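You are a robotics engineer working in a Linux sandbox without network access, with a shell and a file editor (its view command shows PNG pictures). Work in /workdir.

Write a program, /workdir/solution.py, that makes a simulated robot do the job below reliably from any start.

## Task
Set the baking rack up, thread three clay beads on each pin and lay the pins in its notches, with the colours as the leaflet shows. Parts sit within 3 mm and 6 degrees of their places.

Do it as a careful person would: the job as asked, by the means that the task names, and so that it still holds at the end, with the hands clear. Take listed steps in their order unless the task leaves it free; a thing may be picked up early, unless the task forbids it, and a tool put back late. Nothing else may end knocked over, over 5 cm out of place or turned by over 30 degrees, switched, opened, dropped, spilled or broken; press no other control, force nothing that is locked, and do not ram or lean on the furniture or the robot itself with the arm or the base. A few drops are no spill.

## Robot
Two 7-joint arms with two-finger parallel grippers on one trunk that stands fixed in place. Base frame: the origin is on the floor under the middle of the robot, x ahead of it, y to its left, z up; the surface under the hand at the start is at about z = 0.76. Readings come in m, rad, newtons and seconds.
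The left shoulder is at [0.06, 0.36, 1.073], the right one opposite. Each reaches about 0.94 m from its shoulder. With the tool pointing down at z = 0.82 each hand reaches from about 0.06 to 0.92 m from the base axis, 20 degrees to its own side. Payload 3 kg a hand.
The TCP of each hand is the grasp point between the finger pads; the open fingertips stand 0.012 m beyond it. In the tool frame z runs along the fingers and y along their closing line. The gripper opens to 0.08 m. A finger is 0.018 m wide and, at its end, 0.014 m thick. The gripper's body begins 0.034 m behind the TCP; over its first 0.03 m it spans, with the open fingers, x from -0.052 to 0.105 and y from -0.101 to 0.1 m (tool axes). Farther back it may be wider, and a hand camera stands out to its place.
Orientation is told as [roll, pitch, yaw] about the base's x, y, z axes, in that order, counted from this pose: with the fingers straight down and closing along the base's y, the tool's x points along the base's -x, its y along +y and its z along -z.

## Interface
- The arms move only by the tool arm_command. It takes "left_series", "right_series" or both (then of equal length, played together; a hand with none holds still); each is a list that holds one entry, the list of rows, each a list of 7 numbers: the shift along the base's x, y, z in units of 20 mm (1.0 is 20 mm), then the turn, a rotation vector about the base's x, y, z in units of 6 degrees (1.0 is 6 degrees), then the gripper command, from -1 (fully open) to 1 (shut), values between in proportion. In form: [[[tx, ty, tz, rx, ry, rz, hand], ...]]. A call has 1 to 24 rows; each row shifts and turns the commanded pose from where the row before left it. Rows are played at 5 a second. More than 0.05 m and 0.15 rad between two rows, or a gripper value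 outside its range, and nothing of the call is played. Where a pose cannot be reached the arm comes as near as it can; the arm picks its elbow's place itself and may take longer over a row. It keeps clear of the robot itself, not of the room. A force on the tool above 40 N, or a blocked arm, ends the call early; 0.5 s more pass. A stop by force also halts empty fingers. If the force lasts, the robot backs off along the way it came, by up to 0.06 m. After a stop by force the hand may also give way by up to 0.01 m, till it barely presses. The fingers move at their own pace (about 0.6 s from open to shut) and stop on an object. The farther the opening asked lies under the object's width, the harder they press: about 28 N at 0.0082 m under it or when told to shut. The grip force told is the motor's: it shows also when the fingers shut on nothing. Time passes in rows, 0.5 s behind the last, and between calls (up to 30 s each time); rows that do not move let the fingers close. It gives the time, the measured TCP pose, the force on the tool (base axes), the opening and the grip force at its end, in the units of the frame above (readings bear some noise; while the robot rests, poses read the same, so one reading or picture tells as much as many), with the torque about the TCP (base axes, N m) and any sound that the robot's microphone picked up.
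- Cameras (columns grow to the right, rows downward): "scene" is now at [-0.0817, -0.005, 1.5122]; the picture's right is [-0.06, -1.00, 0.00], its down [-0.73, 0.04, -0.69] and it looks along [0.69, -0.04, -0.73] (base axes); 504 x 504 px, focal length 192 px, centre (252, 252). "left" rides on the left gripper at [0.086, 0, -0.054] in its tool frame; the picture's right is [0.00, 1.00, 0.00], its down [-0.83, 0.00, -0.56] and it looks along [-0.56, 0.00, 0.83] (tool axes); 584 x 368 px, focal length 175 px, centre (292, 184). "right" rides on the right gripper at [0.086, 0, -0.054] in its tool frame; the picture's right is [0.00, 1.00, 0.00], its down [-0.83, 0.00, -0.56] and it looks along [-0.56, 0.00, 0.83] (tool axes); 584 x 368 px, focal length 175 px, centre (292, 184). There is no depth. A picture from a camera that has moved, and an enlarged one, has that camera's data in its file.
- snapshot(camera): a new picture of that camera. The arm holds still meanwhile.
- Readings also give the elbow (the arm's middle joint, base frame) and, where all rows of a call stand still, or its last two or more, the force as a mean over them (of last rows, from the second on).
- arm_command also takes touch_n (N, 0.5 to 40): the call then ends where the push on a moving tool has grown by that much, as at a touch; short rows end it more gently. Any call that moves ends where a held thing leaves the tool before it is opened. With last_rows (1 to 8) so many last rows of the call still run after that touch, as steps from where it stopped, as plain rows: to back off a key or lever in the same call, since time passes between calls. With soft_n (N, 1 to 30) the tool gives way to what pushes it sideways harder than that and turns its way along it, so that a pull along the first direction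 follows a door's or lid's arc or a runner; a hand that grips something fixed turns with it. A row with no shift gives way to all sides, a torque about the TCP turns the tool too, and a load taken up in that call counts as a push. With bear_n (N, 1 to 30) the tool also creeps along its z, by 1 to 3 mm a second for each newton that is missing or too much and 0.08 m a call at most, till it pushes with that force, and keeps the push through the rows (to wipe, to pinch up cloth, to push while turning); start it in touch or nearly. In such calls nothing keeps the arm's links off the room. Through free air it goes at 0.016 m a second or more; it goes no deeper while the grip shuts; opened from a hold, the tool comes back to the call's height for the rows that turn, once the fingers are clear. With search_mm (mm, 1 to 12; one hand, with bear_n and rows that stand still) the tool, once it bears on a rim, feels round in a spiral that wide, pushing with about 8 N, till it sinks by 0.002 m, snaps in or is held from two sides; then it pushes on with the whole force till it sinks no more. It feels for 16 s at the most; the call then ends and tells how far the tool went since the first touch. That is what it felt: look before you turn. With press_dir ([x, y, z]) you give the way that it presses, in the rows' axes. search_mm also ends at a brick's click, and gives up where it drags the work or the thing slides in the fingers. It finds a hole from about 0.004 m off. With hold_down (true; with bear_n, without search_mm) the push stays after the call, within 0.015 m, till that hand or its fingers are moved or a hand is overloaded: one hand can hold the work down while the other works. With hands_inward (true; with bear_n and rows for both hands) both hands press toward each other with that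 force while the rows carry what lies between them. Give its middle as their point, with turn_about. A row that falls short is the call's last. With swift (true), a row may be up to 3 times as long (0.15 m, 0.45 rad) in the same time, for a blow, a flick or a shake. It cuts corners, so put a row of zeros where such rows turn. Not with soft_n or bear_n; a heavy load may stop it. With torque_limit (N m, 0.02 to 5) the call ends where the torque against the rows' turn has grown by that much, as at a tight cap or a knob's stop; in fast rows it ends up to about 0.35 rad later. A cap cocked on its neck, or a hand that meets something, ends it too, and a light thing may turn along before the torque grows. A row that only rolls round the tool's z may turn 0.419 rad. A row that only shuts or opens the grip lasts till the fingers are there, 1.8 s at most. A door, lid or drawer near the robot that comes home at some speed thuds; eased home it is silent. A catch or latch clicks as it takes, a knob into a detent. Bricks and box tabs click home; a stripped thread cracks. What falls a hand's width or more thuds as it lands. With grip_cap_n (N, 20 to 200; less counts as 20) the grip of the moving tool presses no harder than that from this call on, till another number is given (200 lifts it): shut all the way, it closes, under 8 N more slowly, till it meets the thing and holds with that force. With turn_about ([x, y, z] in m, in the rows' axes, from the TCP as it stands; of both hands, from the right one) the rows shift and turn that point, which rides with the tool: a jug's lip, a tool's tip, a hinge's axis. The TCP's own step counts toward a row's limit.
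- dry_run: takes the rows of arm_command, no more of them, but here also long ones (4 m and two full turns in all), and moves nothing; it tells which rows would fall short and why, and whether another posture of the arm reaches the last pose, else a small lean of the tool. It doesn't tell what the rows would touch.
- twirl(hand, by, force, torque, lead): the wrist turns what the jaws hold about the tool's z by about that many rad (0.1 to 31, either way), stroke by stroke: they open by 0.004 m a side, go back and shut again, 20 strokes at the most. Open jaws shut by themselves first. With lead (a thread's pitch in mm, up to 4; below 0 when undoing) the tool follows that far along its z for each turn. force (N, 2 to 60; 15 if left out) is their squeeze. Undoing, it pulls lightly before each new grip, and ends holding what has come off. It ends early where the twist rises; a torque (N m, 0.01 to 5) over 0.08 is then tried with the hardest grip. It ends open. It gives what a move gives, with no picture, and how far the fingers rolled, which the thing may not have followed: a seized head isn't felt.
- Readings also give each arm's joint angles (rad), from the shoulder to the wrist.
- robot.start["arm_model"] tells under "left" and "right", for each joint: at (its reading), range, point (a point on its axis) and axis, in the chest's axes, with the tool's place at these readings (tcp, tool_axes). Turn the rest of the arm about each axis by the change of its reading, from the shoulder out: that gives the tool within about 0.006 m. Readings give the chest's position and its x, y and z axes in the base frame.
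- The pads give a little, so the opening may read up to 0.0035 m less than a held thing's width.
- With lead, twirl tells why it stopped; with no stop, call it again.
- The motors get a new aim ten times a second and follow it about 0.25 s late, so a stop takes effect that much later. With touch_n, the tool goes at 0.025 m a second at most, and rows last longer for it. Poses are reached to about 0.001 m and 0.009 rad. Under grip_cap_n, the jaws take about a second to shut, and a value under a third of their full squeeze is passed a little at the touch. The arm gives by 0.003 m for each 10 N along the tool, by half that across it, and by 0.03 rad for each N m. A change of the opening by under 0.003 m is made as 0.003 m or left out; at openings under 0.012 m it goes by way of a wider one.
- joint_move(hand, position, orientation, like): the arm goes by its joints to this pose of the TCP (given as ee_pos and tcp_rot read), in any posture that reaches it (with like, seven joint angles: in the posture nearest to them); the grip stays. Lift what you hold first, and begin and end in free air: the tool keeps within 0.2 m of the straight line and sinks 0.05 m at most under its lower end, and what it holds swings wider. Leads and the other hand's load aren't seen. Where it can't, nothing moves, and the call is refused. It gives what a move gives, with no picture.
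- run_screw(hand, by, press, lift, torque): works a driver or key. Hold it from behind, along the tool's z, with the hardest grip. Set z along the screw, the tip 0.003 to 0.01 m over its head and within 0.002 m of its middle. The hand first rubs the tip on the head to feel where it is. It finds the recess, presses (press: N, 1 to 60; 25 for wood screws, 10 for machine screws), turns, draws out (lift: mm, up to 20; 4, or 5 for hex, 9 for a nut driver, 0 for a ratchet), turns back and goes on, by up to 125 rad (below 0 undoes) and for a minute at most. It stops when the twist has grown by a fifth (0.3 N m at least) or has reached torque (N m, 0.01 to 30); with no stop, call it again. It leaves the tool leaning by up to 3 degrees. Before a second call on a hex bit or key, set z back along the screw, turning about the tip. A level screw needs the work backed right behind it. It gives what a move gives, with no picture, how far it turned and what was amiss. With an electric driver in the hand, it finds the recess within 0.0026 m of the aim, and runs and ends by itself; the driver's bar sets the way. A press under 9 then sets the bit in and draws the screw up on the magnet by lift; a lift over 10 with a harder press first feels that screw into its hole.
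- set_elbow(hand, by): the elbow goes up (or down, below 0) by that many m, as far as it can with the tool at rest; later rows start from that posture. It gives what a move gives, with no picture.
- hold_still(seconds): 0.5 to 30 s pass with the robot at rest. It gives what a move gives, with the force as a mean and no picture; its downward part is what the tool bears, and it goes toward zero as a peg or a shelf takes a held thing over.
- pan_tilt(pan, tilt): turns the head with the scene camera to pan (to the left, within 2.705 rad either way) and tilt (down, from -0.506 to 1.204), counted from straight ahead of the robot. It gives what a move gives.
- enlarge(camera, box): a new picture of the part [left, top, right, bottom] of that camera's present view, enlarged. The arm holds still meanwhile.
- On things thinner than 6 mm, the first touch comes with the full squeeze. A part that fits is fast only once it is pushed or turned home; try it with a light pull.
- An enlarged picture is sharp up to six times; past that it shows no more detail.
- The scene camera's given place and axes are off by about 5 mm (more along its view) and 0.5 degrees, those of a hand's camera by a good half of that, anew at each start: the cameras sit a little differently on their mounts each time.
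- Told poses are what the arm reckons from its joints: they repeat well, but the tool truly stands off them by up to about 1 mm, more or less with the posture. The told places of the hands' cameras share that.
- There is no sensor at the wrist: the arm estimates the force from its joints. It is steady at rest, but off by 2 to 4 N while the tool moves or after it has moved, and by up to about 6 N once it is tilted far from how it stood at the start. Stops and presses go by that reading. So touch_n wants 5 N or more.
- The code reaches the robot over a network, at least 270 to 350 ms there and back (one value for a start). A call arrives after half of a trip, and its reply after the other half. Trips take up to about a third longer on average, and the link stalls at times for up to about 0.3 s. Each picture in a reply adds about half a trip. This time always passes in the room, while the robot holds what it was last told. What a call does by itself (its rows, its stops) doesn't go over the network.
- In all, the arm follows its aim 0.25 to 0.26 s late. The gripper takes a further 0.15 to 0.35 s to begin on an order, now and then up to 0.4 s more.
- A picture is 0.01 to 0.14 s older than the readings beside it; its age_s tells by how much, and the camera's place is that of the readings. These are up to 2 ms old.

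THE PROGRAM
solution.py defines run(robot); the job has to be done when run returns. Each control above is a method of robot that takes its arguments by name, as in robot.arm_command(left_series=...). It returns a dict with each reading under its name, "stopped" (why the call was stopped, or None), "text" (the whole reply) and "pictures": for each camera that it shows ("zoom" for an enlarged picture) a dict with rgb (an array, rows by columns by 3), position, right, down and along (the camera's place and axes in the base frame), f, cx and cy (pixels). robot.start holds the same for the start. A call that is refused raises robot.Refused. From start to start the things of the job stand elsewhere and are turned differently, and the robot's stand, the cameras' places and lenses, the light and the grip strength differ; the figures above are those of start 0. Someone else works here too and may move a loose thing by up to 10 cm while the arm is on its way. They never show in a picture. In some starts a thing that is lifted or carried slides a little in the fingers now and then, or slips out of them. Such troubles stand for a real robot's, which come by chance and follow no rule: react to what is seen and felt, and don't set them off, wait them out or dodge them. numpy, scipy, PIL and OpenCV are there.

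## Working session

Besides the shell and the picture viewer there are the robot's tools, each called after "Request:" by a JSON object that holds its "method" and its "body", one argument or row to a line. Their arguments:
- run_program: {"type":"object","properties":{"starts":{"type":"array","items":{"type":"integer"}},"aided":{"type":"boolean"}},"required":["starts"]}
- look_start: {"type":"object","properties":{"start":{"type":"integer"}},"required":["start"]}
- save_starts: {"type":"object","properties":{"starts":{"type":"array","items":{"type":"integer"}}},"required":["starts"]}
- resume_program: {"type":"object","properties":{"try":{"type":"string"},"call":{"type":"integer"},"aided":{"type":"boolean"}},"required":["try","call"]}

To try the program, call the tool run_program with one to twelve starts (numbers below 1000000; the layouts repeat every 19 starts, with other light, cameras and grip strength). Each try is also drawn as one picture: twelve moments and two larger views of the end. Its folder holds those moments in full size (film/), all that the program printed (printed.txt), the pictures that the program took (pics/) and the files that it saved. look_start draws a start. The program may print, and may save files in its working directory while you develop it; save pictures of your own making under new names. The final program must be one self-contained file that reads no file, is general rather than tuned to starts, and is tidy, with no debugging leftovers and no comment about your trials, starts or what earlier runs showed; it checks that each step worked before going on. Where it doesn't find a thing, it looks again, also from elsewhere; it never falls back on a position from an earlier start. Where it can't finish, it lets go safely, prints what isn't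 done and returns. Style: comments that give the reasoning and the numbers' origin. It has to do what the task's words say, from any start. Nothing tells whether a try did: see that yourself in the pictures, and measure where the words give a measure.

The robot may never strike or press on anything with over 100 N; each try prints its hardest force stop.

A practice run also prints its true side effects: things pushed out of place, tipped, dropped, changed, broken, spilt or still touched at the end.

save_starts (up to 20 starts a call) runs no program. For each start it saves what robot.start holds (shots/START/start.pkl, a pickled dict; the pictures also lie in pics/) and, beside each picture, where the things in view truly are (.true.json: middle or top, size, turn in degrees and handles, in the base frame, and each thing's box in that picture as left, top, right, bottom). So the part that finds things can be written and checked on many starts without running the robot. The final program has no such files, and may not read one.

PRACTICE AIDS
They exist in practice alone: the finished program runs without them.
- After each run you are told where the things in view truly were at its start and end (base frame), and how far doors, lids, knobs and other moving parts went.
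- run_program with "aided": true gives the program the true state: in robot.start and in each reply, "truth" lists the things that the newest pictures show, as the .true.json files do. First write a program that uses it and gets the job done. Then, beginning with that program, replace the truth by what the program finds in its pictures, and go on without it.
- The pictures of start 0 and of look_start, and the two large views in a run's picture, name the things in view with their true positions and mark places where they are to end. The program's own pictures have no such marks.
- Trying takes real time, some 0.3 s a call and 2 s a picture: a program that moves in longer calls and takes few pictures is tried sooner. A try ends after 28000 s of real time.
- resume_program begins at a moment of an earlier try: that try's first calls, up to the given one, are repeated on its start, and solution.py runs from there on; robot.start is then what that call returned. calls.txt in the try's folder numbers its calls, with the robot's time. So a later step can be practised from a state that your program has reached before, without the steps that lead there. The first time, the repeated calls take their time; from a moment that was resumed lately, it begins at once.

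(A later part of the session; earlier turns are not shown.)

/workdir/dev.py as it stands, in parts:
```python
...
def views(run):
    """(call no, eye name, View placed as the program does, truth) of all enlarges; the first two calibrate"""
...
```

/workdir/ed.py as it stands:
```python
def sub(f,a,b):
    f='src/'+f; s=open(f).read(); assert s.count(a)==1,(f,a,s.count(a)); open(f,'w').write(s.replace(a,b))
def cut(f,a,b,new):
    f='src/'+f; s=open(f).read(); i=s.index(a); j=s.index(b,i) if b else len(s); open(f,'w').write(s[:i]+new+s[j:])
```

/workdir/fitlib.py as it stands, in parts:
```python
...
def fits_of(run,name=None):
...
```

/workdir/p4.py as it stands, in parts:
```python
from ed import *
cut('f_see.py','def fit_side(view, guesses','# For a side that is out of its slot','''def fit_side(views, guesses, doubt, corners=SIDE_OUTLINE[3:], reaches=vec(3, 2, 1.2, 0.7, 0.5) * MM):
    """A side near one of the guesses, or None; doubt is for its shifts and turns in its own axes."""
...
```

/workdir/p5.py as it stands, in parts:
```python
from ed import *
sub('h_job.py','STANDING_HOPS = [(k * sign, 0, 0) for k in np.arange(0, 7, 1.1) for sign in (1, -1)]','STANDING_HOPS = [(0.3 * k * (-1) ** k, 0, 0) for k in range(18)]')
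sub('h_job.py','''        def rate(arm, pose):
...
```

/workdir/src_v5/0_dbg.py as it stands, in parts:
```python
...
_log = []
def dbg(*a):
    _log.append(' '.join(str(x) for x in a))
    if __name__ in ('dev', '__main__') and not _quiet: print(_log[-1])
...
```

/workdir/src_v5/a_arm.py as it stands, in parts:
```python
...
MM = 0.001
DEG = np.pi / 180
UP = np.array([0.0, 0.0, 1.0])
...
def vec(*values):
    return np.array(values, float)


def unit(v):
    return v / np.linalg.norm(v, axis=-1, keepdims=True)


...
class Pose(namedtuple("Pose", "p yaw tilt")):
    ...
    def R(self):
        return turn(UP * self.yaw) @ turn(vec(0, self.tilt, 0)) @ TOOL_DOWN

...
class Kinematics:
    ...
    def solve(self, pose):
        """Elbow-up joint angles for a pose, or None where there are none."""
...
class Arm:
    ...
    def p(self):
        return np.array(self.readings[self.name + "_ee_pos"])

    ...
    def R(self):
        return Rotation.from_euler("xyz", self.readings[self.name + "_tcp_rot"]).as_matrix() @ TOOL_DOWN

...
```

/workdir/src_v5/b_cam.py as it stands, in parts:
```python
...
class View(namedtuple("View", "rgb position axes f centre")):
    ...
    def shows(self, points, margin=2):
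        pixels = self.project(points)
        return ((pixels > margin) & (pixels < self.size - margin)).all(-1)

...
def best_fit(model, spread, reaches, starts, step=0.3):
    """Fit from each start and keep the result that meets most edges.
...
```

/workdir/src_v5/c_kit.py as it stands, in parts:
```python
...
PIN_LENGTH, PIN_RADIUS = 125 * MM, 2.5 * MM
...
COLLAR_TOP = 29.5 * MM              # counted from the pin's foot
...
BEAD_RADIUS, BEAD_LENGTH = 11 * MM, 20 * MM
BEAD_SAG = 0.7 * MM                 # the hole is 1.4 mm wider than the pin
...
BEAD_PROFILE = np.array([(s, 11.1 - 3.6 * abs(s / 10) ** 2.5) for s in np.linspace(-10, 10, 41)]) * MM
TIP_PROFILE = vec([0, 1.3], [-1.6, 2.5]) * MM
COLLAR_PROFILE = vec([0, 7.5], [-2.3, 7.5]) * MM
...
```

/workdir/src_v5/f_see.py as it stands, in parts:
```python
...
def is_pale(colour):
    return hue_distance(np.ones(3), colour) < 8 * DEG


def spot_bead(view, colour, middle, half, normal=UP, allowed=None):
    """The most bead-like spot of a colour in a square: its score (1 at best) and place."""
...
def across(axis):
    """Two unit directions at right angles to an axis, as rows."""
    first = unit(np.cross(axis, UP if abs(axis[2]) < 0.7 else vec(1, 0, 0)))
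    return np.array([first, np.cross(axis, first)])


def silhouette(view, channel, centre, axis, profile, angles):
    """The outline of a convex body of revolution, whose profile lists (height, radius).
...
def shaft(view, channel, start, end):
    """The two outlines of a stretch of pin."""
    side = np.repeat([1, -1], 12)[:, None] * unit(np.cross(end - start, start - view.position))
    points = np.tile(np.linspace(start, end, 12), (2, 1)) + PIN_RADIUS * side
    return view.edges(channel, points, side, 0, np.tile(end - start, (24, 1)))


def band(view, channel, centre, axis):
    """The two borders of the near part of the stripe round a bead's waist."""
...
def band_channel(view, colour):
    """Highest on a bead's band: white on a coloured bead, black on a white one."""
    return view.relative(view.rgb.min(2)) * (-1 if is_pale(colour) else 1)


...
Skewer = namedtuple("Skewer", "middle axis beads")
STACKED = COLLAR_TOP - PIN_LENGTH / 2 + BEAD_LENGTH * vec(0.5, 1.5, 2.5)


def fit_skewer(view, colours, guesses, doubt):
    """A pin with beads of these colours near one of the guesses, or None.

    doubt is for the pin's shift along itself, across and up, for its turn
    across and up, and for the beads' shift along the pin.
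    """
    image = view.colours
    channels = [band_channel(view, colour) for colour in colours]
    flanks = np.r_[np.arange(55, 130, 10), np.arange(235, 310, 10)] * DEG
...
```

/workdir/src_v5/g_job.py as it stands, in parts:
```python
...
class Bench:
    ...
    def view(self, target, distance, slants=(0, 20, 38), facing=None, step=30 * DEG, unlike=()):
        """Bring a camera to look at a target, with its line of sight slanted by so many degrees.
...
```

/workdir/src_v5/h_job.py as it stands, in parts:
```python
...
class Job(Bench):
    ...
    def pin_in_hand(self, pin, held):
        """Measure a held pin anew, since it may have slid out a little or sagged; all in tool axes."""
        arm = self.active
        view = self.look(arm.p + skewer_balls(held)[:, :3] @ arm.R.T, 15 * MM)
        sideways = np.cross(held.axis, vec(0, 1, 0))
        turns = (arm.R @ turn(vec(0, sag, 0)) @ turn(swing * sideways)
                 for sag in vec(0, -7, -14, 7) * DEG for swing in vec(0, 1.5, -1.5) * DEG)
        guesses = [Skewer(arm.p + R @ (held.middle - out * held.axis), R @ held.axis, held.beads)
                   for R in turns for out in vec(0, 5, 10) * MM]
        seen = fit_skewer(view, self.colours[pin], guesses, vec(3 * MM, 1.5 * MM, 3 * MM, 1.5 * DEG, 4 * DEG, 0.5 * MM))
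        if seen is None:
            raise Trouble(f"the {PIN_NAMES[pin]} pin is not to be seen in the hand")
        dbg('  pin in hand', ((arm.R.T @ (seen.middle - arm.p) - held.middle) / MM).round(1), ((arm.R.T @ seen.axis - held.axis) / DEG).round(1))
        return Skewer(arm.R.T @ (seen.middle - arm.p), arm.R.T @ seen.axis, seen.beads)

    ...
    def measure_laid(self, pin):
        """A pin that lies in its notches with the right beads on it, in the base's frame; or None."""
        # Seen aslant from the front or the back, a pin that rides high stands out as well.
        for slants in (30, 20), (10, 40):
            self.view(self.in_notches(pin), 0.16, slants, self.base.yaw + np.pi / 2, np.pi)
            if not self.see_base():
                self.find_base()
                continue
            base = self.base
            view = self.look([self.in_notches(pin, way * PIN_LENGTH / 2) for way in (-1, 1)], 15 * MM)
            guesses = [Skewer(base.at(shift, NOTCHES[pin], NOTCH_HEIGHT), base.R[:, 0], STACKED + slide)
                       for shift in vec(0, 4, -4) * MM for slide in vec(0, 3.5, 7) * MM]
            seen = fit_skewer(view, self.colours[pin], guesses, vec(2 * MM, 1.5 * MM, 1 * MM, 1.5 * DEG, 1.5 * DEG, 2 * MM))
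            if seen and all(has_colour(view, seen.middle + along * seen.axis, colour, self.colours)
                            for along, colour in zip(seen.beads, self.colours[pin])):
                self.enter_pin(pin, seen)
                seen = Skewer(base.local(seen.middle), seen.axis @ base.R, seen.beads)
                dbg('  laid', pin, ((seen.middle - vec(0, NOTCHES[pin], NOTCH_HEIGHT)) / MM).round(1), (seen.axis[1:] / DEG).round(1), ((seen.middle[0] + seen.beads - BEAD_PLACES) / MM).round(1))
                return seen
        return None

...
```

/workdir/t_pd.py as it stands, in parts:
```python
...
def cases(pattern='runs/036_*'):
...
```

View /workdir/v/a.png

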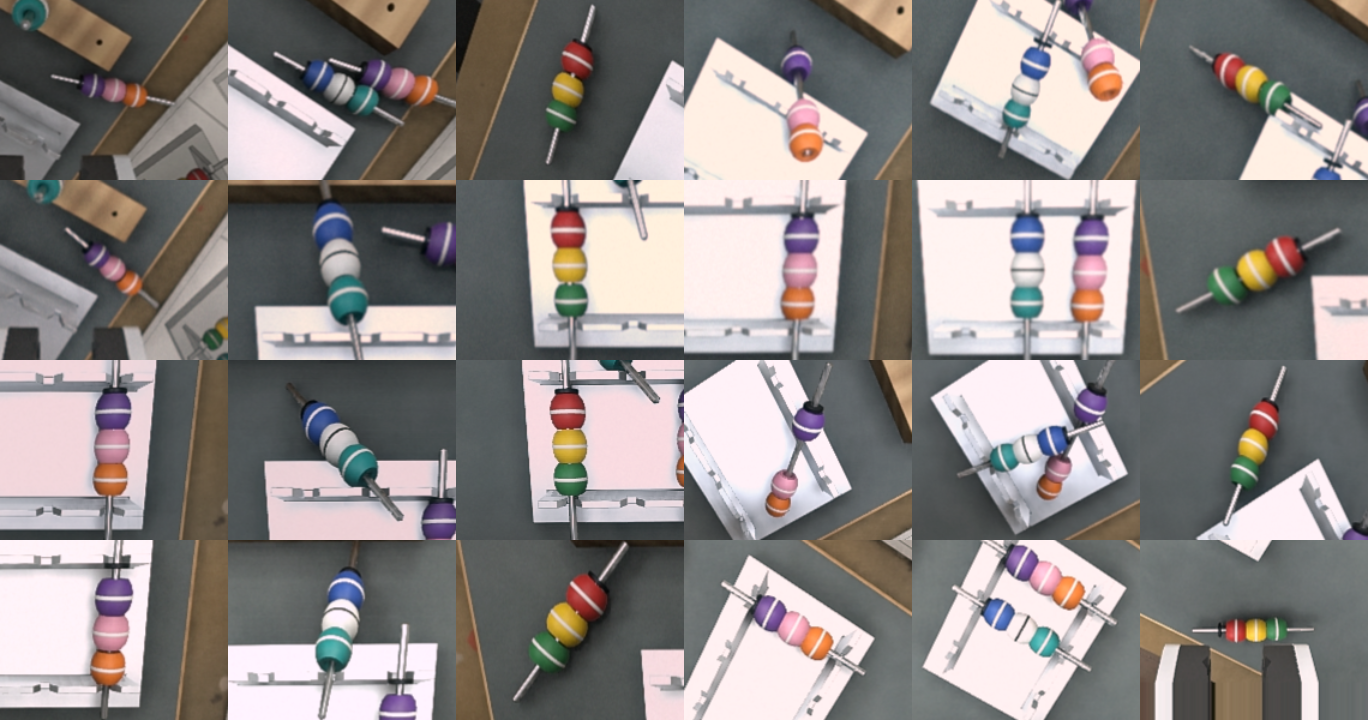

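```bash
cd /workdir; python3 - <<'E'
from ed import *
cut('f_see.py','def fit_skewer(view, colours, guesses, doubt):',None,'''def fit_skewer(views, colours, guesses, doubt):
    """A pin with beads of these colours near one of the guesses, or None.

    doubt is for the pin's shift along itself, across and up, for its turn
    across and up, and for the beads' shift along the pin.
    """
    pictures = [(view, view.colours, [band_channel(view, colour) for colour in colours]) for view in views]
    flanks = np.r_[np.arange(55, 130, 10), np.arange(235, 310, 10)] * DEG
    ends = np.linspace(-60, 60, 8) * DEG

    def outlines(view, image, channels, middle, axis, beads):
        foot, tip = middle + PIN_LENGTH / 2 * np.outer([-1, 1], axis)
        centres = middle + beads[:, None] * axis - BEAD_SAG * UP
        return ([band(view, channel, centre, axis) for channel, centre in zip(channels, centres)]
                + [silhouette(view, image, centre, axis, BEAD_PROFILE, flanks) for centre in centres]
                + [shaft(view, image, foot + 3 * MM * axis, foot + 20 * MM * axis),
                   shaft(view, image, tip - 3 * MM * axis, tip - 28 * MM * axis),
                   silhouette(view, image, foot, -axis, TIP_PROFILE, ends),
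                   silhouette(view, image, tip, axis, TIP_PROFILE, ends),
                   silhouette(view, image, foot + COLLAR_TOP * axis, axis, COLLAR_PROFILE, ends + np.pi)])

    fits = []
    for guess in guesses:
        def placed(x):
            middle = guess.middle + x[:3] @ np.r_[[guess.axis], across(guess.axis)]
            return Skewer(middle, unit(guess.axis + x[3:5] @ across(guess.axis)), guess.beads + x[5] + x[6:])

        def model(x):
            return [edges for picture in pictures for edges in outlines(*picture, *placed(x))]

        spread = np.r_[doubt, np.full(len(colours), doubt[5] / 2)]
        x, met = best_fit(model, spread, vec(4, 2.5, 1.5, 0.8, 0.5) * MM, [None], 0.25)
        # What is hidden in one view counts by the other.
        fits.append((met.reshape(len(views), -1).max(0), placed(x)))
    met, found = max(fits, key=lambda fit: fit[0].sum())
    dbg('   skewer fit', np.array([f[0].sum() for f in fits]).round(1), met.round(1))
    return found if met[:len(colours)].min() > 0.4 and met.mean() > 0.55 else None


def crossing(views, places):
    """The point nearest to each view's line of sight through a place."""
    sights = [unit(place - view.position) for view, place in zip(views, places)]
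    flat = np.array([np.eye(3) - np.outer(sight, sight) for sight in sights])
    return np.linalg.solve(flat.sum(0), sum(matrix @ place for matrix, place in zip(flat, places)))


def skewers_through(centres):
    """Guesses for a pin from the centres of two or three of its beads, by their places on it."""
    first, last = min(centres), max(centres)
    span = centres[last] - centres[first]
    slack = max(np.linalg.norm(span) - (last - first) * BEAD_LENGTH, 0)
    # The beads may have slid toward the tip, together or with a gap.
    for slide in np.arange(0, max(BARE_TIP - slack, 1 * MM), 5 * MM):
        for gap in 1, 2:
            beads = STACKED + slide + slack * (np.arange(3) >= gap)
            yield Skewer(centres[first] - beads[first] * unit(span), unit(span), beads)
''')
sub('f_see.py','''STACKED = COLLAR_TOP - PIN_LENGTH / 2 + BEAD_LENGTH * vec(0.5, 1.5, 2.5)
''','''STACKED = COLLAR_TOP - PIN_LENGTH / 2 + BEAD_LENGTH * vec(0.5, 1.5, 2.5)
BARE_TIP = PIN_LENGTH - COLLAR_TOP - 3 * BEAD_LENGTH
''')
sub('h_job.py','fit_skewer(view, self.colours[pin], guesses, vec(3 * MM','fit_skewer([view], self.colours[pin], guesses, vec(3 * MM')
sub('h_job.py','fit_skewer(view, self.colours[pin], guesses, vec(2 * MM','fit_skewer([view], self.colours[pin], guesses, vec(2 * MM')
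E
cat > t_a.py <<'E'
from t_pd import *
from fitlib import fits_of
import dev; dev._quiet=True
for run,st,B,pin,T,over,drop in cases():
    if pin==0:
        V_={v.i:v for v in views(run)}
        colours=[a for n,c,a,k,r,L in fits_of(run,'fit_bead') if k.get('held')]
        cols=[]
        for a in colours:
            c=a()[1]
            if not any(np.allclose(c,x) for x in cols): cols.append(c)
        cols=np.array(cols).reshape(3,3,3)
    s=T[pin]; near=s.middle+vec(10,-8,-10)*MM
    vs=[V_[i].view for i in over if V_[i].view.shows(s.middle+np.outer([-.06,.06],s.axis)).all()]
    if len(vs)<2: print(st,pin,'few'); continue
    vs=max(itertools.combinations(vs,2),key=lambda p:np.linalg.norm(p[0].position-p[1].position))
    cen={k:crossing(vs,[spot_bead(v,c,near,70*MM,unit(near-v.position))[1] for v in vs]) for k,c in enumerate(cols[pin]) if not is_pale(c)}
    t0=time.time()
    f=fit_skewer(vs,cols[pin],list(skewers_through(cen)),vec(3*MM,3*MM,3*MM,5*DEG,5*DEG,3*MM))
    print(st,pin,round(np.arccos(unit(vs[0].position-near)@unit(vs[1].position-near))/DEG),[round(np.linalg.norm(c-s.middle-s.beads[k]*s.axis)/MM) for k,c in cen.items()],dev._log[-1].split(']')[1],f and ((B.R.T@(f.middle-s.middle)/MM).round(1),round(np.arccos(min(f.axis@s.axis,1))/DEG,1),((f.beads-s.beads)/MM).round()),round(time.time()-t0,1))
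E
python3 t_a.py
```

```text
1 0 50 [2, 5, 5]  [1.  0.8 0.5 0.8 0.8 0.6 0.5 0.5 0.8 0.1 0.8 (array([-0.7,  2.1,  3.1]), np.float64(6.1), array([-1., -2., -1.])) 2.5
1 1 52 [2, 2]  [0.9 0.9 0.7 0.7 0.9 0.6 0.6 1.  0.6 1.  0.8 (array([0.8, 0.2, 1.9]), np.float64(1.2), array([ 0., -1., -1.])) 2.1
1 2 54 [4, 3, 2]  [1.  0.5 1.  0.9 0.9 0.9 0.8 0.5 0.6 0.1 1.  (array([1.5, 0.4, 1.4]), np.float64(0.9), array([-1., -2., -1.])) 2.1
10 0 59 [2, 5, 3]  [0.5 0.5 0.6 0.9 0.9 0.9 1.  0.5 1.  0.  0.8 (array([-1.6,  0.3,  1.5]), np.float64(1.4), array([-2., -0.,  1.])) 0.4
10 1 53 [2, 2]  [0.8 1.  0.5 0.9 1.  1.  0.8 0.9 1.  1.  0.4 (array([-1. ,  0.1, -1.3]), np.float64(0.7), array([-0., -0.,  1.])) 2.2
10 2 59 [4, 3, 4]  [1.  0.7 0.8 0.6 1.  0.8 0.8 0.9 0.8 1.  0.6 (array([-2.5,  0.6,  1.4]), np.float64(0.4), array([-0., -0., -1.])) 2.2
12 0 57 [1, 2, 2]  [0.6 0.6 0.6 0.6 0.8 0.6 0.7 0.9 0.9 0.2 1.  (array([-0.2,  0.1,  2.4]), np.float64(1.2), array([-0.,  0., -1.])) 2.2
12 1 67 [3, 3]  [0.8 0.9 0.8 0.6 1.  0.9 0.9 0.9 1.  1.  0.4 (array([-0.9, -0.4,  0.6]), np.float64(0.8), array([1., 2., 0.])) 2.2
12 2 58 [2, 1, 2]  [1.  1.  0.9 0.9 0.9 0.8 0.8 0.7 0.5 0.5 0.5 (array([-3.9, -0. , -1. ]), np.float64(3.9), array([3., 3., 4.])) 2.2
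2 0 36 [2, 2, 3]  [1.  0.9 0.5 1.  1.  1.  0.8 0.5 1.  0.8 0.2 (array([ 2.5,  1.8, -2. ]), np.float64(1.7), array([-1., -1.,  0.])) 2.2
2 1 37 [2, 3]  [0.8 1.  0.6 1.  1.  0.8 1.  0.5 1.  0.6 0.5 (array([ 2.9,  1.4, -1.4]), np.float64(0.9), array([-0., -0., -1.])) 2.2
2 2 58 [1, 2, 2]  [0.5 0.6 0.6 0.7 1.  0.7 0.5 1.  0.9 1.  0.8 (array([1.9, 0.9, 0.5]), np.float64(1.3), array([-2., -2., -1.])) 2.2
3 0 50 [5, 2, 1]  [1.  1.  1.  1.  1.  1.  0.8 0.5 0.8 0.4 0.5 (array([ 0.9, -1. ,  0.4]), np.float64(1.4), array([-1., -1., -1.])) 2.2
3 1 59 [6, 4]  [1.  0.9 0.9 0.7 0.9 0.7 0.8 0.8 1.  1.  1.  (array([-0.9, -0.4,  0.4]), np.float64(1.3), array([1., 1., 2.])) 2.2
3 2 56 [4, 1, 2]  [1.  1.  1.  0.9 0.9 1.  0.9 0.6 1.  0.5 0.8 (array([1.4, 0. , 0.5]), np.float64(2.7), array([-1., -2., -2.])) 2.2
4 0 59 [2, 1, 1]  [0.8 0.7 0.6 0.8 0.9 0.7 0.9 0.4 1.  0.5 1.  (array([ 0.9,  1. , -0.6]), np.float64(0.3), array([-1., -1., -1.])) 0.4
4 1 58 [2, 2]  [1.  1.  1.  0.9 0.9 1.  0.5 0.8 1.  0.2 1.  (array([ 0.7,  0.8, -0.6]), np.float64(0.5), array([-0., -1., -0.])) 2.2
4 2 56 [2, 1, 1]  [1.  1.  1.  1.  1.  0.9 0.5 0.5 0.8 0.4 0.8 (array([0.8, 1.2, 0.4]), np.float64(0.7), array([-1., -0., -1.])) 2.2
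5 0 37 [2, 3, 3]  [1.  1.  1.  1.  1.  1.  0.8 0.7 0.8 0.4 1.  (array([-5.2, -1.5,  1.3]), np.float64(1.7), array([4., 4., 3.])) 2.2
5 1 37 [4, 4]  [1.  1.  1.  0.9 1.  1.  0.4 0.2 0.5 0.4 0.5 (array([-19.9,   3.2,  -8.5]), np.float64(0.5), array([22., 22., 22.])) 2.1
5 2 59 [4, 3, 2]  [1.  0.9 0.9 0.8 1.  0.9 0.5 0.6 0.5 1.  0.5 (array([-1.1, -0.8,  2.4]), np.float64(1.5), array([0., 0., 0.])) 2.1
7 0 70 [3, 2, 1]  [1.  1.  0.9 0.8 0.9 1.  1.  0.4 1.  1.  1.  (array([ 0.1, -1.5, -0.9]), np.float64(0.8), array([1., 0., 0.])) 2.4
7 1 71 [3, 2]  [1.  1.  0.9 1.  0.7 0.9 1.  0.7 1.  1.  1.  (array([ 0.5, -1.2, -0.4]), np.float64(0.8), array([0., 0., 1.])) 2.1
7 2 31 [2, 3, 3]  [1.  0.8 1.  0.9 1.  0.9 0.6 0.8 0.6 0.6 0.6 (array([ 0.1, -1.7, -0.4]), np.float64(1.1), array([ 1., -0.,  0.])) 2.2
```

```bash
cd /workdir; ls; cat mk.sh; wc -l src/*; diff -rq src src_v5
```

```text
__pycache__
cal.pkl
cal2.pkl
dev.py
dump.pkl
ed.py
final.py
fitlib.py
fs.pkl
lg.sh
lib0.py
mk.sh
mk_fs.py
mont.py
p1.py
p2.py
p3.py
p4.py
p5.py
pic.py
pics
rec.py
runs
shots
sim.py
solution.py
spot_res.pkl
src
src_v1
src_v2
src_v3
src_v4
src_v5
start0
t1.py
t2.py
t_a.py
t_acc.py
t_b.py
t_board.py
t_cal.py
t_cand.py
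t_col.py
t_drag.py
t_dump.py
t_end.py
t_fall.py
t_fall2.py
t_fall3.py
t_fall4.py
t_fing.py
t_fing2.py
t_fing3.py
t_fs.py
t_ik.py
t_ins.py
t_judge.py
t_leaf.py
t_log.py
t_m.py
t_m2.py
t_m3.py
t_nom.py
t_pd.py
t_plate.py
t_shape.py
t_show.py
t_spot.py
t_stop.py
t_survey.py
t_truth.py
t_up.py
t_why.py
tab.py
v
x_base.py
x_drag.py
x_drop.py
x_ins.py
x_jm.py
x_pdrop.py
x_side.py
x_survey.py
x_thread.py
#!/bin/sh
cat src/[0a-h]_*.py "$@" rec.py > solution.py
     8 src/0_dbg.py
   296 src/a_arm.py
   217 src/b_cam.py
    55 src/c_kit.py
   170 src/d_plan.py
    72 src/e_eye.py
   417 src/f_see.py
   430 src/g_job.py
   724 src/h_job.py
    14 src/head.txt
  2403 total
Files src/f_see.py and src_v5/f_see.py differ
Files src/h_job.py and src_v5/h_job.py differ
```

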